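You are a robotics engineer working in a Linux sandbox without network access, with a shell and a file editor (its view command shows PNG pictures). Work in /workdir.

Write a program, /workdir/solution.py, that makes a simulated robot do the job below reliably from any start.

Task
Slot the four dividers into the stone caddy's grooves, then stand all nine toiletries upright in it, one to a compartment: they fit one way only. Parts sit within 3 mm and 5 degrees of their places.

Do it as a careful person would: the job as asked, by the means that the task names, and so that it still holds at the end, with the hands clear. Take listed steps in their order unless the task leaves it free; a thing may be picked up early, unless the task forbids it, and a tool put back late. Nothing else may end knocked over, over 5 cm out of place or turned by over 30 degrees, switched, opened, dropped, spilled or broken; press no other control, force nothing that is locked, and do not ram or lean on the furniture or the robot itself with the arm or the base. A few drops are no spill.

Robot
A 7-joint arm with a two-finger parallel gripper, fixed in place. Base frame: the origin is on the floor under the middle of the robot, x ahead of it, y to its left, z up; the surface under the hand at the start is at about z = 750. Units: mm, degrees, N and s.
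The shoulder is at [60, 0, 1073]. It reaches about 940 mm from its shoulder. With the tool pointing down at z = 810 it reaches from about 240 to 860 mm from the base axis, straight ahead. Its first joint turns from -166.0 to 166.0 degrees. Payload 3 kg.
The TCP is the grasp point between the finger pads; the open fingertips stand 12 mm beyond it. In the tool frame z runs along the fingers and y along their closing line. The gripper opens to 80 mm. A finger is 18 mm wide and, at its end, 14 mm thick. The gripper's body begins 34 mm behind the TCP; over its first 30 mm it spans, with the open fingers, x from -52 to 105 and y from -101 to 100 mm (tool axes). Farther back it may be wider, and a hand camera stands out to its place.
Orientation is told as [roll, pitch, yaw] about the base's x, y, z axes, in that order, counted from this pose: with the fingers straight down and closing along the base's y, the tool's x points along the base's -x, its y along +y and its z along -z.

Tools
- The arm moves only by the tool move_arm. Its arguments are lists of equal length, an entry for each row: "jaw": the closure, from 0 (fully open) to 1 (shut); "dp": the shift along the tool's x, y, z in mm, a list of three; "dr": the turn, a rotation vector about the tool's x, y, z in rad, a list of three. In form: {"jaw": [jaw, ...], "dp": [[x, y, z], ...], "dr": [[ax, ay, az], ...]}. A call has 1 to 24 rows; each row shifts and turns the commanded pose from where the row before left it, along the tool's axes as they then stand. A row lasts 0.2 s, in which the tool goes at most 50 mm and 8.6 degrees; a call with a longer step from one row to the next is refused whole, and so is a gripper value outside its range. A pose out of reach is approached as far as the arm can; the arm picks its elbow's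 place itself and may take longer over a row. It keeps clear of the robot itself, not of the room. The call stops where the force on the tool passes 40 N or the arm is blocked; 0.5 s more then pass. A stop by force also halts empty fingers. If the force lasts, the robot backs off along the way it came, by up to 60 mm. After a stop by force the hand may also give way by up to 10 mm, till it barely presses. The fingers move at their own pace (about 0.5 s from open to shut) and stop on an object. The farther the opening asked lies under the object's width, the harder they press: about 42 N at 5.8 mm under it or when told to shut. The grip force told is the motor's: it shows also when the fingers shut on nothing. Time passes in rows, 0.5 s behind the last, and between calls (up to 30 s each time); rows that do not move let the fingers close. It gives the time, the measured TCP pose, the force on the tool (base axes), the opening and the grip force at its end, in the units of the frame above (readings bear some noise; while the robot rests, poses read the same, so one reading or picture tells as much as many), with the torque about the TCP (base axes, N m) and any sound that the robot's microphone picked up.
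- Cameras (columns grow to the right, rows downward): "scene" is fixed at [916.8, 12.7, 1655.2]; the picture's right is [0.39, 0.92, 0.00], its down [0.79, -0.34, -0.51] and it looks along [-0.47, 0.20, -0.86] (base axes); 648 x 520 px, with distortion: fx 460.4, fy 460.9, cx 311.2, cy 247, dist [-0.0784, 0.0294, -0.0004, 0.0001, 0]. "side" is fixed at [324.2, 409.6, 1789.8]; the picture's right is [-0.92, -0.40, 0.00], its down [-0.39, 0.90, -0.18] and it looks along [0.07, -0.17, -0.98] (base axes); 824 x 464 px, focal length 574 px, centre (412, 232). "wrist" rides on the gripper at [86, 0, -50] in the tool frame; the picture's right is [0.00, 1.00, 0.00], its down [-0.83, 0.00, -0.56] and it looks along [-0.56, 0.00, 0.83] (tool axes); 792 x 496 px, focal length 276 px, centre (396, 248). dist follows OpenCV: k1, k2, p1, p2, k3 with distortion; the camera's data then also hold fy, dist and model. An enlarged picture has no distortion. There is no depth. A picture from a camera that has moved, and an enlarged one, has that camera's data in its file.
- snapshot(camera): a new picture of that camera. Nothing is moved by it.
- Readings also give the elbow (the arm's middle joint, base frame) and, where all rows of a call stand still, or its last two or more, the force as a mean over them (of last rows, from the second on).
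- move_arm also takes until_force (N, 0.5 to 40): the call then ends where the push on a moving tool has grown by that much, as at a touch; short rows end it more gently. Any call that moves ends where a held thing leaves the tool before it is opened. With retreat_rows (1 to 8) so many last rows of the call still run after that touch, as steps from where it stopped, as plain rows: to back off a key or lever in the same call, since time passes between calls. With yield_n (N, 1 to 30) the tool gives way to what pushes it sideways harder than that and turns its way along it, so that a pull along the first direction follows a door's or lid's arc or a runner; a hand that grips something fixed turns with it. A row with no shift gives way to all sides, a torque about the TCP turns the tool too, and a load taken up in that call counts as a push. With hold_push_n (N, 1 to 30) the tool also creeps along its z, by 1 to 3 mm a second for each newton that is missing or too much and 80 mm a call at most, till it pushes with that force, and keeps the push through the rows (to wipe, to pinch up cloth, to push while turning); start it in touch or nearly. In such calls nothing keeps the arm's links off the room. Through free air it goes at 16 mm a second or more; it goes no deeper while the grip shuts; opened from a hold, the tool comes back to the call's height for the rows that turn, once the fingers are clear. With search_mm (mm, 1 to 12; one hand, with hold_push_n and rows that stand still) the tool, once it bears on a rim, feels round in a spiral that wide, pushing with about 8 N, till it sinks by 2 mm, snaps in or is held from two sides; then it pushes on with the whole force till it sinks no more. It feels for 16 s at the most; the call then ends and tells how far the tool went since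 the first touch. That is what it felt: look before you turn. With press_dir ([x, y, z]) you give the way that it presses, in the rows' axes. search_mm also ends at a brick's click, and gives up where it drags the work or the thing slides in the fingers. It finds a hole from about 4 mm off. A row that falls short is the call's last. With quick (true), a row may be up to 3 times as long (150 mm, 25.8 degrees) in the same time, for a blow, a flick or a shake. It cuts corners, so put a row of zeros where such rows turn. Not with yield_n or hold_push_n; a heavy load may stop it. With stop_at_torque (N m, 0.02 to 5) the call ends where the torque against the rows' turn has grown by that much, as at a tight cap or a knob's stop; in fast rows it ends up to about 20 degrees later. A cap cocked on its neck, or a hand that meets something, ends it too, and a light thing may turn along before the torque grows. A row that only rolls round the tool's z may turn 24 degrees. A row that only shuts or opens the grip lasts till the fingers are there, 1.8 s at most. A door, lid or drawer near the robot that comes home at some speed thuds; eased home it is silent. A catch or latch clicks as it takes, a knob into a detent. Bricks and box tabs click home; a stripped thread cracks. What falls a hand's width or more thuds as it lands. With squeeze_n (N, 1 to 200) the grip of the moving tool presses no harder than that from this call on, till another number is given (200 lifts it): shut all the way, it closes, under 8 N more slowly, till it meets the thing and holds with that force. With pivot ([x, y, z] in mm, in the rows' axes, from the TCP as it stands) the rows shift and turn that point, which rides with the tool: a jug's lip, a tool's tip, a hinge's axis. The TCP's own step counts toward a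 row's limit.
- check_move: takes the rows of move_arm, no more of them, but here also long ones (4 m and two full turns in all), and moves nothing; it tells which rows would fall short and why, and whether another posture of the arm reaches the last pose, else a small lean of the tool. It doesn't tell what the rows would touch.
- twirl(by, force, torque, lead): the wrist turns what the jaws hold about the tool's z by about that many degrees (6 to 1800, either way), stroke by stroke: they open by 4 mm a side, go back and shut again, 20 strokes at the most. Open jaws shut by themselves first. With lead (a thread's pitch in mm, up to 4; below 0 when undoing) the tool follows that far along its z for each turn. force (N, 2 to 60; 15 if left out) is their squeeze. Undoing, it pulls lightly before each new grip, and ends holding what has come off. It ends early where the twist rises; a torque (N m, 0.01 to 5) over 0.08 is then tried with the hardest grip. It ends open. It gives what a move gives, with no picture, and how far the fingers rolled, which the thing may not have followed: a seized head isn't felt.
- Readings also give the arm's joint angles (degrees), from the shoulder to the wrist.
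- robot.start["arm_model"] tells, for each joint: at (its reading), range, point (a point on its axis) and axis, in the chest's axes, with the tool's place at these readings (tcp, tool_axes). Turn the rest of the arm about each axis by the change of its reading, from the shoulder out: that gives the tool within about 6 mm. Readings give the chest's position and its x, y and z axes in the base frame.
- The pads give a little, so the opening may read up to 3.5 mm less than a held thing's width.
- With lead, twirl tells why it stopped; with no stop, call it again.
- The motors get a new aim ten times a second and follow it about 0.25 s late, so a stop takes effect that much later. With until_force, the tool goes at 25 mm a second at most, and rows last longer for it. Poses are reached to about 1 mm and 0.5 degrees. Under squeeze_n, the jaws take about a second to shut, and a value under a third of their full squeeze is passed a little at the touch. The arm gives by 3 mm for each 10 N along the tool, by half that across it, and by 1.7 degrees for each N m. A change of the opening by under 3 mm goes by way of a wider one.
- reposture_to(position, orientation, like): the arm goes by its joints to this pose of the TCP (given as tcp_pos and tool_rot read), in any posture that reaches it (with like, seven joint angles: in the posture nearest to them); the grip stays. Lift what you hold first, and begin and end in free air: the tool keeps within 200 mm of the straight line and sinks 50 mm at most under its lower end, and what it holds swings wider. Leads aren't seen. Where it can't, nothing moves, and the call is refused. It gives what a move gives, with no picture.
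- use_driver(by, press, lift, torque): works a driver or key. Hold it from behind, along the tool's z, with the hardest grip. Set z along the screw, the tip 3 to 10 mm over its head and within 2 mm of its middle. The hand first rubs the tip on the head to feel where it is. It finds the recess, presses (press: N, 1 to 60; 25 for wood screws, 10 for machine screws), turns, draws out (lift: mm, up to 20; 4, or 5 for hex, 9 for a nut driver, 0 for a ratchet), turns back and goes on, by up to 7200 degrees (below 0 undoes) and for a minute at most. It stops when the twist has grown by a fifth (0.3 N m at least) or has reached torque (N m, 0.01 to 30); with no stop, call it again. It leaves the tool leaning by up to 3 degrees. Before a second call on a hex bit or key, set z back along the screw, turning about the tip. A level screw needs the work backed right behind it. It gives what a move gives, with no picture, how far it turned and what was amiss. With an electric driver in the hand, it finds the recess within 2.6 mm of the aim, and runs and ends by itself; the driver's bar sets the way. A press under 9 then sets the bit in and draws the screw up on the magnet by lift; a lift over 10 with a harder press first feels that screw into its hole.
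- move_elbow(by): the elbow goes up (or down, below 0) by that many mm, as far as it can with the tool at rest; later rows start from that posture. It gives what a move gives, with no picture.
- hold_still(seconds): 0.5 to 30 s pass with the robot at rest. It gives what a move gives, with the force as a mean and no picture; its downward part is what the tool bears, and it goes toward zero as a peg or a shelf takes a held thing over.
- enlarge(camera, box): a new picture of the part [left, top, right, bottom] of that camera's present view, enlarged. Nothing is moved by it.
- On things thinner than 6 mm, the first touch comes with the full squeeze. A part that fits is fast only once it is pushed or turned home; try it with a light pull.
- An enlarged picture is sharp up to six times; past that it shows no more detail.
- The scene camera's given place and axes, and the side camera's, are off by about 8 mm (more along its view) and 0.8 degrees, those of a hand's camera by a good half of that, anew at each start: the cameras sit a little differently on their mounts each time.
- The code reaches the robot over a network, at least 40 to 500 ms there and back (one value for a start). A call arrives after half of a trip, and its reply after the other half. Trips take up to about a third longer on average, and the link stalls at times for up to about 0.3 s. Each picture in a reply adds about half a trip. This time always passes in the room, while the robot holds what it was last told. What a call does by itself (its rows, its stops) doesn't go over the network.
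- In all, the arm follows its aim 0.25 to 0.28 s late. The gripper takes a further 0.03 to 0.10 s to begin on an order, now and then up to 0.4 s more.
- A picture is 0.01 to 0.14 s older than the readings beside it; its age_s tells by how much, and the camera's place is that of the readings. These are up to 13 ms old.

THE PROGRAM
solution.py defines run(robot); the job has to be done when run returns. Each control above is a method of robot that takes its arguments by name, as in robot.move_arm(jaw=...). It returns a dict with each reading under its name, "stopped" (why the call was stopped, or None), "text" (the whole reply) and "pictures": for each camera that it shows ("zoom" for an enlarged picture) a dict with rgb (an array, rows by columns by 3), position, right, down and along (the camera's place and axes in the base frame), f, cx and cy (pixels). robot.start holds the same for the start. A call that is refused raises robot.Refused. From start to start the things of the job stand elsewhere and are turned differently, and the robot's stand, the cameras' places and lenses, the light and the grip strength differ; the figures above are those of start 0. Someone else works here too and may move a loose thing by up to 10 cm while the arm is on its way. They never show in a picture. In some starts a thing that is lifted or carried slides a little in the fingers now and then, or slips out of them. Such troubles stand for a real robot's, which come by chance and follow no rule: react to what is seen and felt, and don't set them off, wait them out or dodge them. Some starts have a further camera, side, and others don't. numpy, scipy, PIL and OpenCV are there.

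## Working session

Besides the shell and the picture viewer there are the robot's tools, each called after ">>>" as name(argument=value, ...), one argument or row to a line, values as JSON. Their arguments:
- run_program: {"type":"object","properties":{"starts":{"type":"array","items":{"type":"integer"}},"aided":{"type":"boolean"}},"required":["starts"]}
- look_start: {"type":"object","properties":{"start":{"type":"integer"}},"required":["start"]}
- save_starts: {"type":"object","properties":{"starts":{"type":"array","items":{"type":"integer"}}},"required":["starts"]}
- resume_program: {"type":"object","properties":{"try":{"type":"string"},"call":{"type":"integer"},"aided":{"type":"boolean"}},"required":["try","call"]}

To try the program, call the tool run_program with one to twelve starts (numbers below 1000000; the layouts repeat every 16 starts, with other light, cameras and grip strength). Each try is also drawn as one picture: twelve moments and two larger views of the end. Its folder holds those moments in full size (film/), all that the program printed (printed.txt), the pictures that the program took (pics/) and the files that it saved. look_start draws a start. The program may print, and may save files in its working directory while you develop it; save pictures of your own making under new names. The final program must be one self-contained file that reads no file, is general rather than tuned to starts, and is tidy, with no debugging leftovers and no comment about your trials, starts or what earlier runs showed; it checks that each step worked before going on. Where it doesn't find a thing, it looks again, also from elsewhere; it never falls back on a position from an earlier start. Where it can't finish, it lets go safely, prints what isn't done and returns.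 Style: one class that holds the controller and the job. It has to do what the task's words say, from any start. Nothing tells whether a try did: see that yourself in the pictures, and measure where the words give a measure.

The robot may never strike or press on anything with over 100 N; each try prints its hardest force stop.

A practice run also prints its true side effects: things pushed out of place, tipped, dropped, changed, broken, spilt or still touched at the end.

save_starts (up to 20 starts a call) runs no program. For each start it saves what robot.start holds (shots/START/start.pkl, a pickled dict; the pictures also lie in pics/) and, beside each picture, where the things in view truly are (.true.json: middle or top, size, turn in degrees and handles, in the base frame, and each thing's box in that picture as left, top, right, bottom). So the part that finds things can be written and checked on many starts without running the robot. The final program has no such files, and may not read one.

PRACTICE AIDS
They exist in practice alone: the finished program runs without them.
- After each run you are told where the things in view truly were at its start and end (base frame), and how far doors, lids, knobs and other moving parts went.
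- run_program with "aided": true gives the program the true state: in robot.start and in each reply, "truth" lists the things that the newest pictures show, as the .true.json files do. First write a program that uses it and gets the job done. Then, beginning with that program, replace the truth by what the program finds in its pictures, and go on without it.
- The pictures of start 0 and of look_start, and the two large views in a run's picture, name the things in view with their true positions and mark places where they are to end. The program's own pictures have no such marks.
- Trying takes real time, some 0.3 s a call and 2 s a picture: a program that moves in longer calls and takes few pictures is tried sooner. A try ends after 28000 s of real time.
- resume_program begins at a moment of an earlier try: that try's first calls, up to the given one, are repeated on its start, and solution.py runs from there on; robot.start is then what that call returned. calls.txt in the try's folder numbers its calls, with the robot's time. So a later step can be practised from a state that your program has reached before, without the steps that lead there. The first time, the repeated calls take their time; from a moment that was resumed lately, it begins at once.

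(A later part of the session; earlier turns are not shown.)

```bash
cd /workdir && cat src/c_see.py
```

```text
class CaddyJob:
    """The robot's controller, its picture of the table, and the job."""

    def __init__(self, robot):
        self.robot = robot
        self.take_reply(robot.start)
        self.tool = self.tool_as_read()
        self.jaw = 0.0
        self.shoulder = (np.array(robot.start["chest position"], float)
                         + robot.start["arm_model"]["point"][0])
        self.mount = np.eye(4)          # the wrist camera's true pose, from its told pose
        self.stone = np.ones(3)         # the colour of the caddy's rim in that camera
        self.caddy = None
        self.dividers, self.toiletries = make_dividers(), make_toiletries()
        self.things = self.dividers + self.toiletries
        self.racks = []                 # points on the racks that the dividers were found in
        self.held = None                # the thing in the fingers
        self.hold = None                # its pose in the tool's frame

    # ------------------------------------------------------------ looking

    def picture(self, points=None):
        """A picture from the wrist, enlarged round the points if any are given."""
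        if points is None:
            view = make_view(self.robot.snapshot(camera="wrist")["pictures"]["wrist"])
        else:
            wide = make_view(self.robot.start["pictures"]["wrist"])
            wide.camera = self.tool @ WRIST_CAMERA @ self.mount
            pixels = project(wide, points)
            middle = np.clip((pixels.min(0) + pixels.max(0)) / 2, 50, wide.size - 50)
            half = wide.size * np.clip(((np.ptp(pixels, axis=0) + 40) / wide.size).max(), 0.2, 1) / 2
            corner = np.clip(middle - half, 0, wide.size - 2 * half)
            box = [int(value) for value in (*corner, *(corner + 2 * half))]
            view = make_view(self.robot.enlarge(camera="wrist", box=box)["pictures"]["zoom"])
        self.tool = view.told @ inv(WRIST_CAMERA)
        view.hand = [(self.tool, part) for part in fingers(self.width) + PALM[:1]]
        return self.calibrated(view)

    def calibrated(self, view):
        view.camera, view.stone, view.maps = view.told @ self.mount, self.stone, {}
        return view

    def look_from(self, eye, target, heading, points=None):
        """Picture the target from the eye's place, or as near to it as the arm gets."""
        yaw = bearing(target - self.shoulder) + heading
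        ahead = apply(turn("z", -yaw), target - eye)
        tilt = np.clip(25 - np.degrees(np.arctan2(ahead[0], -ahead[2])), -25, 22)
        tool = placed(turn("z", yaw) @ turn("y", tilt) @ DOWN, WRIST_CAMERA[:3, 3], eye)
        self.travel(self.within_reach(tool, EASY_SPAN - 10))
        return self.picture(points)

    def overview(self, forward=-160.0, height=400.0, sweep=(0, -230, 230)):
        """Pictures that cover the board and the table round it."""
        self.set_opening(FULL_OPENING)
        views = []
        for x in sweep:
            eye = apply(self.caddy, (x, forward, height))
            target = apply(self.caddy, (x, forward + 70, 0))
            heading = bearing(self.caddy[:3, 1]) - bearing(target - self.shoulder)
            views.append(self.look_from(eye, target, wrapped(heading)))
        return views

    def fit_caddy(self, view, guess, radius):
        """The caddy as one view shows it within `radius` of a guess: pose, support, matches."""
        rims = [rim_edges(outer) for outer in (False, True)]
        grey = cv2.GaussianBlur(np.log(view.rgb.mean(2) + 10), (0, 0),
                                0.7 * pixels_per_mm(view, guess[:3, 3]))
        slope = np.hypot(*np.gradient(grey))
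        slope = np.minimum(slope, np.percentile(slope, 97))
        slope = cv2.GaussianBlur(slope, (0, 0), pixels_per_mm(view, guess[:3, 3]))
        points = np.vstack([rim[0] for rim in rims])[::4]
        grid = np.arange(-radius, radius + 1, 2.0)
        offsets, best = lattice(grid, grid, [0]), (-1, None)
        for yaw in np.linspace(-radius / 5, radius / 5, 7):
            for rise in (-8, 0, 8):
                pose = guess @ shift(0, 0, rise) @ turn("z", yaw)
                fit = sample(slope, project(view, apply(pose, points) + offsets[:, None])).mean(1)
                if fit.max() > best[0]:
                    best = fit.max(), shift(offsets[fit.argmax()]) @ pose

        def matcher(pose, reach):
            matches = []
            for points, directions in rims if reach > 1 else rims[:1]:
                points, eye = apply(pose, points), view.camera[:3, 3]
                normals = unit(np.cross(directions @ pose[:3, :3].T, points - eye))
                clear = ~screened(eye, points, view.hand, 3.0)
                pixels = max(2, round(reach * pixels_per_mm(view, pose[:3, 3])))
                matches.append(match_edges(view, points[clear], normals[clear], pixels))
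            return matches

        return fit_pose(matcher, best[1], apply(best[1], (0, 0, RIM)), np.eye(3),
                        (9, 9, 9, 1, 1, 5), (4, 3, 2, 1, 0.6))

    def calibrate(self, sightings):
        """Solve for the caddy's pose and the camera's mount from (pose, matches) of many views."""
        guess, drift = self.caddy, np.zeros(10)
        prior = np.diag(np.array([6, 6, 8, 0.6, 0.6, 0.6, 50, 50, 50, 10.0]) ** -2)
        for scale in (50, 20, 5, 2, 1, 0.7, 0.7, 0.7):
            rows = []
            for pose, match in sightings:
                camera = self.calibrated(match.view).camera
                points = apply(self.caddy @ inv(pose), match.points)
                miss, gradient = misses(match, points)
                swing = np.radians(np.cross(points - camera[:3, 3], gradient))
                twist = np.radians(np.cross(points - self.caddy[:3, 3], gradient))
                rows.append(np.c_[miss, -gradient @ camera[:3, :3], -swing @ camera[:3, :3],
                                  gradient, twist[:, 2]])
            rows = np.vstack(rows)
            drift += robust_step(rows[:, 0], rows[:, 1:], scale, drift, prior)
            self.mount = shift(drift[:3]) @ spin(drift[3:6])
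            self.caddy = shift(drift[6:9]) @ guess @ turn("z", drift[9])
        return np.median(np.abs(rows[:, 0]))

    def find_caddy(self):
        """Locate the caddy, and calibrate the wrist camera on it.  Tells if that worked."""
        views = [make_view(picture) for picture in self.robot.start["pictures"].values()]
        for attempt in range(6):
            self.mount, self.caddy = np.eye(4), board_guesses(views)[attempt % 3]
            views.append(self.overview(sweep=(0,))[0])
            if self.study_caddy(views[-1]):
                return True
        return False

    def study_caddy(self, wide):
        pose, support, matches = max(
            (self.fit_caddy(wide, self.caddy @ turn("z", yaw), 40) for yaw in (0, 180)),
            key=lambda fit: fit[1])
        if support < 0.6:
            return False
        self.caddy = (shift(*pose[:2, 3], TABLE_Z + BOARD_THICKNESS)
                      @ turn("z", bearing(pose[:3, 0])))
        sightings = [(pose, matches[0])]
        rim = apply(self.caddy, rim_edges(True)[0])
        target = apply(self.caddy, (0, 0, RIM))
        facing = bearing(target - self.shoulder)
        for heading, back, height in ((-80, 130, 190), (-75, 10, 250), (0, 150, 170),
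                                      (0, 20, 240), (80, 130, 190), (85, 10, 250)):
            eye = target + apply(turn("z", facing + heading), (-back, 0, height))
            view = self.look_from(eye, target, heading, rim)
            pose, support, matches = self.fit_caddy(view, self.caddy, 20)
            if support > 0.55:
                sightings.append((pose, matches[0]))
        if len(sightings) < 5 or self.calibrate(sightings) > 0.6:
            return False
        band = apply(self.caddy, rim_edges(True)[0] * (0.96, 0.96, 1))
        self.stone = np.median(sample(wide.rgb, project(self.calibrated(wide), band)), 0)
        return True

    def ground(self, points):
        """The height of the table, the board or the caddy's floor under each point."""
        local = apply(inv(self.caddy), points)[..., :2]
        on_board = (np.abs(local - BOARD_MIDDLE) < BOARD_HALF).all(-1)
        in_caddy = (np.abs(local) < OUTER_HALF).all(-1)
        return self.caddy[2, 3] + np.where(in_caddy, FLOOR, np.where(on_board, 0, -BOARD_THICKNESS))

    def screens(self, view, thing):
        """What may hide a thing in a view, as (pose, solid)."""
        return (view.hand + [(self.caddy, wall) for wall in CADDY_WALLS]
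                + [(other.pose, part) for other in self.things
                   if other is not thing and other.pose is not None for part in other.parts])

    def fit_thing(self, thing, pose, views, spread, reaches, frame=None):
        """Fit a thing's outline; `spread` is in the base's axes, or about the given frame."""
        screens = [self.screens(view, thing) for view in views]

        def matcher(pose, reach):
            matches = []
            for view, around in zip(views, screens):
                scale = pixels_per_mm(view, pose[:3, 3])
                for part, points, normals in visible_outlines(view, thing, pose,
                                                              max(1.0, 3 / scale), around):
                    if len(points):
                        matches.append(match_edges(view, points, normals,
                                                   max(2, round(reach * scale)), part.colour))
            return matches

        if frame is None:
            frame = shift(apply(pose, thing.parts[0].mid))
        return fit_pose(matcher, pose, frame[:3, 3], frame[:3, :3], spread, reaches)[:2]

    def agreement(self, thing, poses, views, offsets=np.zeros((1, 3)), careful=True):
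        """How well the views show the thing, from 0 to 1, for each pose (rows) and offset.

        Also returns the length of outline in sight.  If `careful`, other things may hide it.
        """
        total, count = np.zeros((2, len(poses), len(offsets)))
        for view in views:
            around = self.screens(view, thing) if careful else []
            for row, pose in enumerate(poses):
                for part, points, normals in visible_outlines(view, thing, pose, 5.0, around):
                    if len(points):
                        marks, seen = outline_marks(view, part, points + offsets[:, None], normals)
                        weight = 1.0 if part is thing.parts[0] else 0.6
                        total[row] += weight * marks.sum(1)
                        count[row] += weight * seen.sum(1)
        return total / (count + 3), 5.0 * count

    def best_fit(self, thing, poses, views, offsets, spread, frame=None):
        """Try the poses with each of the offsets, and refine the best: (merit, pose)."""
        marks = self.agreement(thing, poses, views, offsets, careful=False)[0]
        fits = []
        for row in np.argsort(-marks.max(1))[:3]:
            pose = shift(offsets[marks[row].argmax()]) @ poses[row]
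            pose, support = self.fit_thing(thing, pose, views, spread, (5, 4, 3, 2, 1), frame)
            fits.append((self.agreement(thing, [pose], views)[0].item() * support, pose))
        return max(fits, key=lambda fit: fit[0])

    def colour_map(self, thing, views, height, step):
        """Cells at a height over the ground, and how well they all show the thing's colour."""
        axes = [np.arange(*span, step) for span in SEARCH_AREA.T]
        cells = apply(self.caddy, lattice(*axes, [0]))
        cells[:, 2] = self.ground(cells) + height
        total, count = np.zeros((2, len(cells)), np.float32)
        for view in views:
            strength = likeness(view, thing.parts[0].colour)
            if thing.parts[0].colour == "white":
                strength = strength * ramp(balanced(view).min(2), 0.8, 1.5).astype(np.float32)
            pixels = project(view, cells)
            others = [screen for screen in self.screens(view, thing) if screen[0] is not self.caddy]
            seen = sample(uncovered(view, others), pixels)
            total += seen * sample(strength, pixels)
            count += seen
        return cells, ((total / np.maximum(count, 1.5)) ** 2).reshape(len(axes[0]), -1)

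    def likely_poses(self, thing, views):
        """Sets of poses, standing and then lying, at blobs of a toiletry's colour and size."""
        body, step = thing.parts[0], 4.0
        rests = [(np.eye(4), 10 if thing.round else 180)]
        rests += [(turn("x", 90) @ turn("z", roll), 360 if len(thing.parts) > 1 else 180)
                  for roll in ((0,) if thing.round else (0, 90))]
        disc = cv2.getStructuringElement(cv2.MORPH_ELLIPSE, [int(3.2 * norm(body.half[:2]) / step) | 1] * 2)
        maps = []
        for rest, _ in rests:
            cells, blobs = self.colour_map(thing, views, np.abs(rest[2, :3]) @ body.half, step)
            blobs = cv2.morphologyEx(blobs, cv2.MORPH_TOPHAT, disc)
            maps.append((cells, cv2.GaussianBlur(blobs, (0, 0), 0.6 * body.half[:2].mean() / step).ravel()))
        for _ in range(4):
            for (rest, turns), (cells, merit) in zip(rests, maps):
                spot = cells[merit.argmax()]
                if merit.max() > 0.04:
                    yield [placed(turn("z", yaw) @ rest, body.mid, spot) for yaw in range(0, turns, 10)]
                merit[norm(cells[:, :2] - spot[:2], axis=1) < 30] = 0

    def find_toiletry(self, thing, views):
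        best = (0.0, None)
        for count, poses in enumerate(self.likely_poses(thing, views)):
            fit = self.best_fit(thing, poses, views, square(18), (8, 8, 4, 4, 4, 15))
            best = max(best, fit, key=lambda fit: fit[0])
            if best[0] > (0.7 if count < 2 else 0.45):
                break
        if best[0] > 0.33:
            thing.pose = best[1]
            thing.way_known = len(thing.parts) > 1 or abs(thing.pose[2, 2]) > 0.8
        return best[0]

    def wooden_strips(self, views, height, width):
        """Frames at the middle of strips of wood of a divider's length, with x along them."""
        step, sought = 2.0, next(thing for thing in self.dividers if thing.pose is None)
        cells, wood = self.colour_map(sought, views, height, step)
        local = lattice(np.arange(-56, 57) * step, np.arange(-56, 57) * step, [0])
        merit, way = np.zeros((2, *wood.shape), np.float32)
        for yaw in np.arange(0, 180, 2.0):
            along, across = np.abs(apply(turn("z", -yaw), local)[:, :2].T)
            inside = (along < 68) & (across < width / 2)
            beside = (along < 68) & (np.abs(across - width / 2 - 10) < 2)
            beyond = (np.abs(along - 98) < 12) & (across < width / 2)
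            kernel = inside / inside.sum() - beside / beside.sum() - beyond / beyond.sum()
            response = cv2.filter2D(wood, -1, kernel.reshape(113, 113).astype(np.float32))
            way[response > merit] = yaw
            merit = np.maximum(merit, response)
        merit, way = merit.ravel(), way.ravel() + bearing(self.caddy[:3, 0])
        for _ in range(7):
            best = merit.argmax()
            if merit[best] < 0.2:
                return
            strip = shift(cells[best]) @ turn("z", way[best])
            yield strip
            merit[(np.abs(apply(inv(strip), cells)[:, :2]) < (90, width / 2 + 12)).all(1)] = 0

    def find_dividers(self, views):
        """Look closely at each strip of wood, till no divider is missing."""
        if all(thing.pose is not None for thing in self.dividers):
            return
        for strip in self.wooden_strips(views, DIVIDER_HEIGHT - 1, DIVIDER_THICKNESS):
            self.study_divider(strip @ shift(0, 0, 1 - DIVIDER_HEIGHT), views)
            if all(thing.pose is not None for thing in self.dividers):
                return

    def study_divider(self, guess, views):
        """Tell which of the missing dividers, if any, is near the guess, and which way round."""
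        middle = apply(guess, (0, 0, DIVIDER_HEIGHT / 2))
        corners = apply(guess, lattice((-105, 105), (-15, 15), (0, DIVIDER_HEIGHT)))
        side = unit(np.cross(UP, guess[:3, 0]))
        side *= np.sign(side @ (middle - self.shoulder))
        for direction in (side, -side):
            heading = bearing(side) - bearing(middle - self.shoulder)
            close = [self.look_from(middle + 105 * direction + 215 * UP, middle, heading, corners)]
            if self.identify_divider(guess, close, views):
                return

    def identify_divider(self, guess, close, views):
        offsets = lattice(np.arange(-24, 25, 2.0), (-3, 0, 3), [0]) @ guess[:3, :3].T
        readings = []
        for thing in {thing.name: thing for thing in self.dividers if thing.pose is None}.values():
            pose = self.best_fit(thing, [guess], close, offsets, (4, 4, 1, 1, 1, 3))[1]
            pose, support = self.fit_thing(thing, pose, close + views, (3, 3, 2, 2, 2, 2), (2, 1))
            if support * self.agreement(thing, [pose], close)[0].item() > 0.3:
                for flip in (np.eye(4), turn("x", 180), turn("y", 180), turn("z", 180)):
                    way = pose @ placed(flip, thing.parts[0].mid, thing.parts[0].mid)
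                    readings.append((notch_marks(close[0], thing, way), thing, way))
        readings.sort(key=lambda reading: -reading[0])
        if not readings or readings[0][0] < readings[1][0] + 0.2:
            return False
        _, thing, pose = readings[0]
        thing.pose, thing.way_known = pose, True
        if len(self.racks) < len(self.dividers) and not self.seated(thing):
            self.racks.append(apply(guess @ shift(apply(inv(guess), pose[:3, 3]) * (1, 1, 0)), RACK_SKIN))
        return True

    def study_label(self, thing):
        """Tell the top of a carton or jar from its foot: their print is off the middle."""
        middle = apply(thing.pose, thing.parts[0].mid)
        facing = bearing(middle - self.shoulder)
        area, height = 0, 0
        for heading, side in ((0, 1), (0, -1), (-80, 1), (-80, -1), (80, 1), (80, -1)):
            eye = middle + apply(turn("z", facing + heading), (side * 140, 0, 200))
            view = self.look_from(eye, middle, heading, apply(thing.pose, thing.skin))
            area, height = max((area, height), print_on(view, thing, self.screens(view, thing)))
            if area > 250:
                break
        if area > 50:
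            if (height > thing.height / 2) == thing.round:
                thing.pose = thing.pose @ shift(0, 0, thing.height) @ turn("x", 180)
            thing.way_known = True

    def levelled(self, thing, pose):
        """The pose made to rest flat on the ground, or None if it isn't near to that."""
        up = pose[2, :3]
        if thing.round and abs(up[2]) < 0.7:
            face = unit(up * (1, 1, 0))
        else:
            face = np.sign(up) * (np.abs(up) == np.abs(up).max())
        middle, lean = apply(pose, thing.parts[0].mid), angle_between(face, up)
        level = spin(unit(np.cross(pose[:3, :3] @ face, UP)) * lean) @ pose
        level = placed(level, thing.parts[0].mid, middle)
        gap = apply(level, thing.skin)[:, 2].min() - self.ground(middle)
        return raised(level, -gap) if lean < 3.5 and abs(gap) < 4 else None

    def refit(self, thing, views, radius):
        """Seek a resting thing within `radius` of its pose: (merit, pose)."""
        merit, pose = self.best_fit(thing, [thing.pose], views, square(radius), (4, 4, 2, 2, 2, 5))
        level = self.levelled(thing, pose)
        if level is not None:
            pose = self.fit_thing(thing, level, views, (3, 3, 0.1, 0.05, 0.05, 4), (2, 1))[0]
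        return merit, pose

    def in_sight(self, thing, views):
        """The share of a thing's outline that the best of the views shows."""
        whole = 4 * np.sort(thing.parts[0].half)[1:].sum()
        return max(self.agreement(thing, [thing.pose], [view])[1].item() for view in views) / whole

    def survey(self):
        """Look over the table: confirm the things that are known, and search for the others."""
        views = []
        for forward, height in ((-160, 400), (20, 380), (-90, 270)):
            views += self.overview(forward, height)
            for thing in self.things:
                if thing.pose is not None and self.in_sight(thing, views) > 0.3:
                    merit, pose = self.refit(thing, views, 6)
                    thing.pose = pose if merit > 0.25 else None
            for thing in reversed(self.toiletries):
                if thing.pose is None:
                    self.find_toiletry(thing, views)
            self.find_dividers(views)
            if all(thing.pose is not None for thing in self.things):
                return

    def review(self, thing):
        """Look again at a thing from above it.  Tells if it and its neighbours are as thought."""
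        views, was = [self.picture()], apply(thing.pose, thing.parts[0].mid)
        merit, pose = self.refit(thing, views, 12)
        thing.pose = pose if merit > 0.3 else None
        for other in self.things:
            if (other is not thing and other.pose is not None and not other.doubted
                    and norm(other.pose[:3, 3] - was) < 280 and not self.seated(other)
                    and self.in_sight(other, views) > 0.5 and self.refit(other, views, 3)[0] < 0.2):
                other.pose, other.doubted = None, True
                return False
        return thing.pose is not None and norm(apply(pose, thing.parts[0].mid) - was) < 4

    def measure_hold(self, resting=False):
        """See how the held thing sits in the fingers, in which it may have slid or swung."""
        thing = self.held
        views = [self.picture(apply(self.tool @ self.hold, thing.skin))]
        spread = (1.5, 0.7, 0.3, 0.4, 0.3, 1) if resting else (0.7, 0.5, 0.7, 0.4, 0.5, 1)
        pose, support = self.fit_thing(thing, self.tool @ self.hold, views, spread,
                                       (3, 2, 1, 0.6), self.tool)
        merit = support * self.agreement(thing, [pose], views)[0].item()
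        if not resting:
            swung = [self.tool @ turn("y", pitch) @ self.hold for pitch in range(-30, 31, 3)]
            slides = square(18, 2)[:, [0, 2, 1]] @ self.tool[:3, :3].T
            other = self.best_fit(thing, swung, views, slides, (2, 0.5, 2, 0.5, 2, 2), self.tool)
            self.debug = (merit, other[0], (inv(self.tool) @ other[1] - self.hold)[:3, 3], turn_of(inv(self.tool) @ other[1] @ inv(self.hold)))
            if other[0] > merit + 0.12:
                merit, pose = other
        if merit > 0.2:
            self.hold, thing.pose = inv(self.tool) @ pose, pose
        return merit
```

```bash
cd /workdir && cat src/d_plan.py src/e_job.py
```

```text
    # ------------------------------------------------------------ moving

    def take_reply(self, reply):
        self.reply = reply
        self.width, self.force = reply["width"], np.array(reply["force"], float)

    def tool_as_read(self):
        pose = shift(self.reply["tcp_pos"])
        pose[:3, :3] = Rotation.from_euler("xyz", self.reply["tool_rot"], degrees=True).as_matrix()
        return pose @ DOWN

    def set_opening(self, opening):
        jaw = float(np.clip(1 - opening / FULL_OPENING, 0, 1))
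        if jaw != self.jaw:
            self.jaw = jaw
            self.take_reply(self.robot.move_arm(jaw=[jaw] * 2, dp=[[0, 0, 0]] * 2, dr=[[0, 0, 0]] * 2))

    def follow(self, poses, step=40.0, **guard):
        """Move the tool through the poses.  Returns False if a guarded move met something."""
        path = [self.tool]
        for pose in poses:
            start = path[-1]
            stride, swing = pose[:3, 3] - start[:3, 3], turn_of(inv(start) @ pose)
            count = int(np.ceil(max(norm(stride) / step, norm(swing) / 8.3) - 1e-3))
            path += [shift(stride * k / count) @ start @ spin(swing * k / count)
                     for k in range(1, count + 1)]
        if len(path) > 1 and not guard:
            path += path[-1:] * 3       # rows that stand still, in which the arm catches up
        for first in range(0, len(path) - 1, 24):
            stretch = path[first:first + 25]
            rows = [inv(a) @ b for a, b in zip(stretch, stretch[1:])]
            self.take_reply(self.robot.move_arm(
                jaw=[self.jaw] * len(rows), dp=[row[:3, 3].tolist() for row in rows],
                dr=[np.radians(turn_of(row)).tolist() for row in rows], **guard))
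            error = inv(stretch[-1]) @ self.tool_as_read()
            astray = norm(error[:3, 3]) > 12 or norm(turn_of(error)) > 5
            self.tool = self.tool_as_read() if self.reply["stopped"] or astray else stretch[-1]
            self.check_grip()
            if self.reply["stopped"] and guard:
                return False
            if self.reply["stopped"] or astray:
                raise RuntimeError(f"the arm didn't get there ({self.reply['stopped']})")
        return True

    def check_grip(self):
        if self.held is not None:
            thing = self.held
            thing.pose = self.tool @ self.hold
            if self.width < 0.45 * 2 * min(part.half.min() for part in thing.parts):
                self.held, thing.pose, thing.dropped = None, None, True
                raise RuntimeError(f"the {thing.name} slipped out of the fingers")

    def posture(self, tools):
        """With the elbow up: the wrist's distance from the shoulder, the last joint's angle, and
        whether the joints keep within their ranges."""
        along, across = tools[..., :3, 2], tools[..., :3, 1]
        hub = tools[..., :3, 3] - TOOL_LENGTH * along - self.shoulder
        hinge = unit(np.cross(UP, hub))
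        for _ in range(5):
            wrist = hub - WRIST_OFFSET * unit(np.cross(along, hinge))
            span, ahead = norm(wrist, axis=-1), unit(wrist * (1, 1, 0))
            reach = np.clip(span, 100, FULL_SPAN)
            upper, lower = (np.degrees(np.arccos((reach ** 2 + near ** 2 - far ** 2) / (2 * reach * near)))
                            for near, far in ((UPPER_ARM, FOREARM), (FOREARM, UPPER_ARM)))
            slope = 90 - angle_between(unit(wrist), UP)
            pitch = np.radians(slope - lower - FOREARM_BEND)[..., None]
            forearm, side = ahead * np.cos(pitch) + UP * np.sin(pitch), np.cross(UP, ahead)
            hinge = unit(np.cross(forearm, along))
            sense = np.sign(np.sum(hinge * side, -1) + 0.3)
            hinge = hinge * sense[..., None]
        roll = wrapped(45 + np.degrees(np.arctan2(np.sum(np.cross(hinge, across) * along, -1),
                                                  np.sum(hinge * across, -1)))) - 45
        bend, swivel = sense * angle_between(forearm, along), angle_between(hinge, side)
        able = ((span < FULL_SPAN) & (roll > ROLL_RANGE[0]) & (roll < ROLL_RANGE[1])
                & (90 - slope - upper - UPPER_ARM_BEND < 96)
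                & (upper + lower + UPPER_ARM_BEND + FOREARM_BEND < 168)
                & (bend > -22) & (swivel < 50 + 50 * ramp(bend, 10, 35)))
        return span, roll, able

    def within_reach(self, tool, span):
        """The pose drawn toward the robot till it is within reach and in the hand's area."""
        for _ in range(3):
            excess = max(self.posture(tool)[0] - span, 0)
            tool = shift(1.1 * excess * unit((self.shoulder - tool[:3, 3]) * (1, 1, 0))) @ tool
        corners = apply(inv(self.caddy) @ tool, PALM_SKIN)[:, :2]
        inward = (np.maximum(HAND_AREA[0] - corners.min(0), 0)
                  + np.minimum(HAND_AREA[1] - corners.max(0), 0))
        return shift(self.caddy[:3, :2] @ inward) @ tool

    def way_across(self, goal):
        """Poses from the tool's to the goal, turning the way round that the last joint allows."""
        ends = self.tool, goal
        twists = [twist_of(end) for end in ends]
        swings = [turn_of(turn("z", -twist) @ end @ DOWN) for twist, end in zip(twists, ends)]
        azimuths = [bearing(end[:3, 3] - self.shoulder) for end in ends]
        allowed = azimuths[1] - azimuths[0] - self.posture(goal)[1] + self.reply["joint angles"][6]
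        sweep = allowed + wrapped(twists[1] - twists[0] - allowed)
        stride, swing = goal[:3, 3] - self.tool[:3, 3], swings[1] - swings[0]
        count = int(max(norm(stride) / 36, np.hypot(sweep, norm(swing)) / 7.5)) + 1
        between = []
        for part in np.arange(1, count) / count:
            lean = 1 - ramp(abs(sweep), 15, 60) * ramp(abs(part - 0.5), 0.5, 0.25)
            between.append(shift(self.tool[:3, 3] + part * stride) @ turn("z", twists[0] + part * sweep)
                           @ spin(lean * (swings[0] + part * swing)) @ DOWN)
        span = max(EASY_SPAN, *self.posture(np.array(ends))[0])
        return [self.tool] + [self.within_reach(pose, span) for pose in between] + [goal]

    def safe_level(self, path):
        """The height for the TCP along a path.  The empty hand keeps above all that may stand in
        its way; a load is carried low, just over the things that it passes."""
        points = hand_skin(self.width)
        if self.held is None:
            return self.caddy[2, 3] + SAFE_HEIGHT - min((points @ pose[2, :3]).min() for pose in path)
        points, step = np.vstack([points, apply(self.hold, self.held.skin)]), 5.0

        def cells(spots):
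            return tuple(np.clip(apply(inv(self.caddy), spots)[:, :2] / step + 150, 0, 299).astype(int).T)

        tops = np.vstack([self.obstacles(self.held).points]
                         + [apply(self.caddy, skin(part)) for part in KEEP_OUT])
        heights = np.full((300, 300), self.caddy[2, 3] + 14, np.float32)
        np.maximum.at(heights, cells(tops), tops[:, 2])
        heights = cv2.dilate(heights, cv2.getStructuringElement(cv2.MORPH_ELLIPSE, (9, 9)))
        return 14 + max((heights[cells(apply(pose, points))] - points @ pose[2, :3]).max()
                        for pose in path)

    def travel(self, goal):
        """Rise, and go across to the goal or to the lowest safe pose above it."""
        start, path = self.tool, self.way_across(goal)
        level = self.safe_level(path)
        path = [raised(pose, max(level - pose[2, 3], 0)) for pose in path]
        rise = path[0][2, 3] - self.tool[2, 3]
        if rise > 2:
            self.follow([raised(self.tool, height) for height in (3, 8, 15, 23, 32, 45, 65)
                         if height < rise] + path[:1], 25)
        if goal is not start:
            self.follow(path[1:])

    # ------------------------------------------------------------ planning

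    def seated(self, thing):
        """Whether a thing is known to be in its place in the caddy."""
        if thing.pose is None or thing is self.held or not thing.way_known:
            return False
        errors = inv(self.caddy @ thing.seats) @ thing.pose
        if thing.round:
            askew = angle_between(errors[:, :3, 2], UP)
        else:
            askew = Rotation.from_matrix(errors[:, :3, :3]).magnitude() * 180 / np.pi
        return bool(((norm(errors[:, :3, 3], axis=1) < 3.2) & (askew < 4.5)).any())

    def free_seats(self, thing):
        seats = self.caddy @ thing.seats
        for other in self.dividers:
            if other is not thing and other.name == thing.name and self.seated(other):
                seats = seats[norm(seats[:, :3, 3] - other.pose[:3, 3], axis=1) > 10]
        return seats

    def obstacles(self, thing):
        """Points on everything but the thing; `owners` index `loose` for toiletries to be had."""
        others = [other for other in self.things if other is not thing and other.pose is not None]
        loose = [other for other in others if not other.notches and not self.seated(other)]
        fixed = [other for other in others if all(other is not each for each in loose)]
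        clouds = [np.vstack([apply(self.caddy, CADDY_SKIN), *self.racks]
                            + [apply(other.pose, other.skin) for other in fixed])]
        clouds += [apply(other.pose, other.skin) for other in loose]
        owners = np.repeat(np.arange(-1, len(loose)), [len(cloud) for cloud in clouds])
        return Record(points=np.vstack(clouds), owners=owners, loose=loose)

    def effort(self, tools, steepest):
        """What tool poses cost the arm; infinite where it can't take them."""
        span, _, able = self.posture(tools)
        tilt = angle_between(tools[..., :3, 2], -UP)
        cost = (tilt / 16) ** 2 + 12 * ramp(span, EASY_SPAN - 15, FULL_SPAN) ** 2
        return np.where(able & (tilt < steepest), cost, np.inf)

    def crowding(self, tool, opening, obstacles):
        """What it costs to lower the hand to a pose, and the loose toiletries that are in its way."""
        points = apply(tool, hand_skin(opening))
        local = apply(inv(self.caddy), points)
        if ((points[:, 2] - self.ground(points)).min() < 2.5 or gaps(KEEP_OUT, local).min() < 5
                or (local[:, :2] < HAND_AREA[0]).any() or (local[:, :2] > HAND_AREA[1]).any()):
            return np.inf, []
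        near = apply(inv(tool), obstacles.points)
        close = (np.abs(near - (30, 0, -120)) < (100, 118, 146)).all(1)
        room, owners = gaps(fingers(opening) + PALM, near[close]), obstacles.owners[close]
        fixed, loose = (room[which].min(initial=99) for which in (owners < 0, owners >= 0))
        if fixed < 1.5:
            return np.inf, []
        blockers = [obstacles.loose[owner] for owner in np.unique(owners[(room < 5) & (owners >= 0)])]
        return 6 * ramp(fixed, 6, 1.5) + 6 * ramp(loose, 16, 5) + 100 * len(blockers), blockers

    def grips(self, thing):
        """The ways to take hold of a thing where it is: tool poses, widths and costs."""
        axes = thing.pose[:3, :3].T
        vertical = np.abs(axes[:, 2]).argmax()
        top = axes[vertical] * np.sign(axes[vertical, 2])
        pitches = [turn("y", pitch) @ shift(0, 0, -short) for pitch, short in PITCHES]
        tools, widths, costs = [], [], []
        for part in thing.parts:
            depths = (4,) if thing.notches else (2, 7, 12)
            rises = [(part.half[vertical] - depth, 0.015 * (12 - depth) ** 2) for depth in depths]
            if part.round and vertical == 2:
                lines = [(thing.pose[:3, :3] @ turn("z", yaw)[:3, 0], 2 * part.half[0], 0)
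                         for yaw in range(0, 180, 15)]
            elif part.round:
                top, rises = UP, [(0, 0.0), (4, 0.3), (8, 1.0)]
                lines = [(unit(np.cross(axes[2], UP)), 2 * part.half[0], part.half[2])]
            else:
                lines = [(axes[axis], 2 * part.half[axis], part.half[3 - axis - vertical])
                         for axis in range(3) if axis != vertical]
            for line, width, half_length in lines:
                if width + PICK_SLACK > FULL_OPENING:
                    continue
                extent = max(half_length - 14, 0) // 7
                for closing in (line, -line):
                    frame, under = np.eye(4), unit(closing * closing[2] - UP)
                    frame[:3, :3] = np.c_[np.cross(closing, under), closing, under]
                    for aside in 7 * np.arange(-extent, extent + 1):
                        for rise, cost in rises:
                            point = apply(thing.pose, part.mid) + aside * unit(np.cross(closing, top)) + rise * top
                            tools += [shift(point) @ frame @ pitch for pitch in pitches]
                            widths += [width] * len(pitches)
                            costs += [cost + (aside / 25) ** 2 + short / 2 for _, short in PITCHES]
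        tools = np.array(tools)
        costs = costs + self.effort(tools, 58)
        able = np.isfinite(costs)
        return tools[able], np.array(widths)[able], costs[able]

    def best_move(self, thing, grips, targets, prices, steepest):
        """The cheapest grip and target, with the toiletries in the way; None if there is none."""
        tools, widths, costs = grips
        if not len(tools) or not len(targets):
            return None
        holds = inv(tools) @ thing.pose
        places = targets @ inv(holds)[:, None]
        totals = costs[:, None] + prices + self.effort(places, steepest)
        totals += np.abs(self.posture(places)[1] - self.posture(tools)[1][:, None]) / 300
        obstacles, known, best, least = self.obstacles(thing), {}, None, np.inf
        for row in np.argsort(totals.min(1)):
            if totals[row].min() >= least:
                break
            opening, picking = widths[row] + RELEASE_SLACK, (0, [])
            if thing is not self.held:
                if gaps(fingers(opening) + PALM, apply(holds[row], thing.skin)).min() < 1.9:
                    continue
                picking = self.crowding(tools[row], widths[row] + PICK_SLACK, obstacles)
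            for column in np.argsort(totals[row]):
                cost, place = totals[row, column] + picking[0], places[row, column]
                if cost >= least:
                    break
                key = (opening, *np.round(place[:3] * (30, 30, 30, 1)).ravel())
                if key not in known:
                    known[key] = self.crowding(place, opening, obstacles)
                if cost + known[key][0] < least:
                    least = cost + known[key][0]
                    best = Record(thing=thing, hold=holds[row], width=widths[row], cost=least,
                                  target=targets[column], blockers=picking[1] + known[key][1])
        return best

    def spare_poses(self, thing, rest, shunned):
        """Poses for a thing, turned from `rest` about the vertical, at the best free spots, and
        their prices.  A thing that is in the way has to go well clear of the `shunned` points."""
        middle = np.array([0, 0, thing.height / 2])
        shape = apply(rest, thing.skin) - apply(rest, middle)
        radius = norm(shape[:, :2], axis=1).max()
        local = lattice(*[np.arange(low + radius, high - radius, 8) for low, high in SPARE_AREA.T], [0])
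        off_edge = np.abs((np.abs(local[:, :2] - BOARD_MIDDLE) - BOARD_HALF).max(1))
        off_caddy = (np.abs(local[:, :2]) - OUTER_HALF).max(1)
        spots = apply(self.caddy, local)
        spots[:, 2] = self.ground(spots) - shape[:, 2].min()
        room = KDTree(self.obstacles(thing).points[:, :2]).query(spots[:, :2])[0] - radius
        prices = (8 * ramp(room, 110, 15) ** 2 + norm(spots - thing.pose[:3, 3], axis=1) / 200
                  + 8 * ramp(norm((spots - self.shoulder)[:, :2], axis=1), 620, 800)
                  + 4 * ramp(local[:, 1] - radius, -140, -190))
        prices[(room < 15) | (off_edge < radius + 4) | (gaps(KEEP_OUT, local) < radius + 20)
               | (off_caddy < radius + (110 if len(shunned) else 15))] = np.inf
        for point in shunned:
            prices[norm((spots - point)[:, :2], axis=1) < 125 + radius] = np.inf
        poses, chosen = [], []
        while len(poses) < 180 and np.isfinite(prices.min()):
            spot = spots[prices.argmin()]
            poses += [placed(turn("z", yaw) @ rest, middle, spot) for yaw in range(0, 360, 30)]
            chosen += [prices.min()] * 12
            prices[norm(spots - spot, axis=1) < 50] = np.inf
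        return np.array(poses), np.array(chosen)

    def relaying(self, thing, grips, shunned):
        """A move that lays a lying thing where the hand has room to stand it up."""
        rolls = [turn("x", 90) @ turn("z", roll) for roll in range(0, 360, 15 if thing.round else 90)]
        poses, prices = self.spare_poses(thing, max(rolls, key=lambda rest: rest[2, :3] @ thing.pose[2, :3]), shunned)
        obstacles = self.obstacles(thing)
        for index, pose in enumerate(poses if not len(shunned) else ()):
            tool = (shift(apply(pose, (0, 0, thing.height - 12)) + 8 * UP)
                    @ turn("z", bearing(pose[:3, 2])) @ turn("y", 45) @ DOWN)
            prices[index] += self.effort(tool, 58) + self.crowding(tool, 60, obstacles)[0]
            if norm(pose[:3] - thing.pose[:3]) < 20:
                prices[index] = np.inf
        return self.best_move(thing, grips, poses, prices + 40, 58)

    def plan(self, thing, grips, shunned=()):
        """A move into the caddy.  Failing that, or if there are points to shun, one that stands
        the thing at a spare spot, or that lays it down better."""
        if thing.way_known and not len(shunned):
            move = self.best_move(thing, grips, self.free_seats(thing), 0, 32)
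            if move is not None:
                return move
        moves = [self.best_move(thing, grips, *self.spare_poses(thing, np.eye(4), shunned), 58)]
        if abs(thing.pose[2, 2]) < 0.5 and not thing.notches and (not moves[0] or moves[0].cost > 40):
            moves.append(self.relaying(thing, grips, shunned))
        return min(filter(None, moves), key=lambda move: move.cost, default=None)

    def next_move(self, thing, shunned=(), depth=3):
        """The move that brings a thing on, or first one that clears the way for it."""
        move = self.plan(thing, self.grips(thing), shunned)
        if move is None or not move.blockers:
            return move
        shunned = [*shunned, thing.pose[:3, 3], move.target[:3, 3]]
        for blocker in move.blockers if depth else ():
            clearing = self.next_move(blocker, shunned, depth - 1)
            if clearing is not None:
                return clearing
        return None

    # ------------------------------------------------------------ handling

    def pick_up(self, move):
        """Take hold of a thing.  Returns False if a last look shows that something has changed."""
        thing = move.thing
        self.set_opening(FULL_OPENING)
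        self.travel(thing.pose @ inv(move.hold))
        if not self.review(thing):
            return False
        tool = thing.pose @ inv(move.hold)
        self.set_opening(move.width + PICK_SLACK)
        self.follow([raised(tool, self.tool[2, 3] - tool[2, 3])])
        if not self.follow([tool], 15, until_force=6):
            raise RuntimeError(f"the hand met something on its way down to the {thing.name}")
        self.set_opening(0)
        if abs(self.width - move.width + 1) > 3:
            raise RuntimeError(f"the fingers didn't close on the {thing.name}")
        self.held, self.hold = thing, move.hold
        self.measure_hold(resting=True)
        return True

    def line_up(self, target, height):
        """Bring the held thing to a height over its target, by the camera's exact pose."""
        thing = self.held
        goal = raised(target, height)
        if thing.round:
            goal = goal @ turn("z", turn_of(inv(goal) @ thing.pose)[2])
        if not self.follow([goal @ inv(self.hold)], 10, until_force=6):
            return False
        self.picture(goal[None, :3, 3])
        thing.pose = self.tool @ self.hold
        if norm(turn_of(inv(goal) @ thing.pose)) < 0.8:
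            goal = placed(thing.pose, (0, 0, 0), goal[:3, 3])
        return self.follow([goal @ inv(self.hold)], 10, until_force=6)

    def lower(self, target):
        """Lower the held thing till it stands.  Returns how far above its target it stopped."""
        for _ in range(6):
            height = self.held.pose[2, 3] - target[2, 3]
            free = self.follow([raised(self.tool, -height - 1.5)], 4, until_force=10)
            left = self.held.pose[2, 3] - target[2, 3]
            sideways = (self.force - self.idle_force) * (1, 1, 0)
            if free or left < 1.0 or (height - left < 1.0 and norm(sideways) < 1.5):
                break
            self.follow([shift(0.15 * sideways) @ self.tool])
        return left

    def set_down(self, move):
        """Carry the held thing to its target and let go of it there."""
        thing = self.held
        for attempt in range(5):
            self.travel(move.target @ inv(self.hold))
            self.measure_hold()
            slid = inv(move.hold) @ self.hold
            if norm(apply(move.hold @ inv(self.hold), (0, 0, 0))) > 3 or norm(turn_of(slid)) > 4:
                move = self.plan(thing, (self.tool[None], [move.width], np.zeros(1)))
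                if move is None or move.blockers:
                    raise RuntimeError(f"the {thing.name} has shifted too far in the fingers")
                continue
            in_caddy = move.target[2, 3] > self.caddy[2, 3] + FLOOR / 2
            entry = RIM - FLOOR + 4 if in_caddy else 8
            above = raised(move.target, thing.pose[2, 3] - move.target[2, 3])
            self.follow([above @ inv(self.hold)])
            if not self.line_up(move.target, entry):
                continue
            self.idle_force = self.force
            if self.lower(move.target) < 4:
                self.let_go(move.target)
                return
        raise RuntimeError(f"the {thing.name} doesn't go into its place")

    def let_go(self, pose):
        """Open the fingers a little, rise, and see where the thing has come to rest."""
        thing, self.held = self.held, None
        thing.pose = pose
        roomy = self.crowding(self.tool, self.width + 2 * RELEASE_SLACK, self.obstacles(thing))[0] < 4
        self.set_opening(self.width + 0.7 + RELEASE_SLACK * (2 if roomy else 1))
        self.travel(self.tool)
        self.set_opening(FULL_OPENING)
        merit, pose = self.refit(thing, [self.picture(apply(pose, thing.skin))], 3)
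        thing.pose = pose if merit > 0.2 else None
        for other in self.things:
            other.doubted = False

    def recover(self):
        """After a setback: put down what is held, and get the hand clear."""
        if self.held is not None:
            thing = self.held
            move = self.plan(thing, (self.tool[None], [self.width], np.zeros(1)), [self.caddy[:3, 3]])
            if move is not None and not move.blockers:
                self.travel(move.target @ inv(self.hold))
            lowest = apply(self.held.pose, thing.skin)[:, 2].min()
            self.follow([raised(self.tool, TABLE_Z - lowest - 5)], 5, until_force=5)
            self.let_go(thing.pose)
        else:
            self.set_opening(max(self.width + RELEASE_SLACK, FULL_OPENING * (1 - self.jaw)))
            self.travel(self.tool)

    # ------------------------------------------------------------ the job

    def put_away(self, thing):
        """Work on a thing till it is seen in its place.  Tells if it got there."""
        lost = 0
        for _ in range(14):
            try:
                if sum(other.pose is None for other in self.things) > lost:
                    self.survey()
                    lost = sum(other.pose is None for other in self.things)
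                if thing.pose is None or self.seated(thing):
                    break
                if not thing.way_known and not thing.notches:
                    self.study_label(thing)
                move = self.next_move(thing)
                if move is None:
                    print(f"There is no way to move the {thing.name}.")
                    break
                if self.pick_up(move):
                    self.set_down(move)
            except RuntimeError as setback:
                print(f"Setback: {setback}.")
                self.recover()
                self.survey()
        return self.seated(thing)

    def run(self):
        if not self.find_caddy():
            print("Not done: the caddy wasn't found.")
            return
        for _ in range(3):
            if all(self.put_away(thing) for thing in self.dividers):
                for thing in self.toiletries:
                    self.put_away(thing)
            self.survey()
            if all(self.seated(thing) for thing in self.things):
                print("Done: four dividers and nine toiletries are in the caddy.")
                return
        print("Not in the caddy:", ", ".join(t.name for t in self.things if not self.seated(t)))


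def run(robot):
    CaddyJob(robot).run()
```

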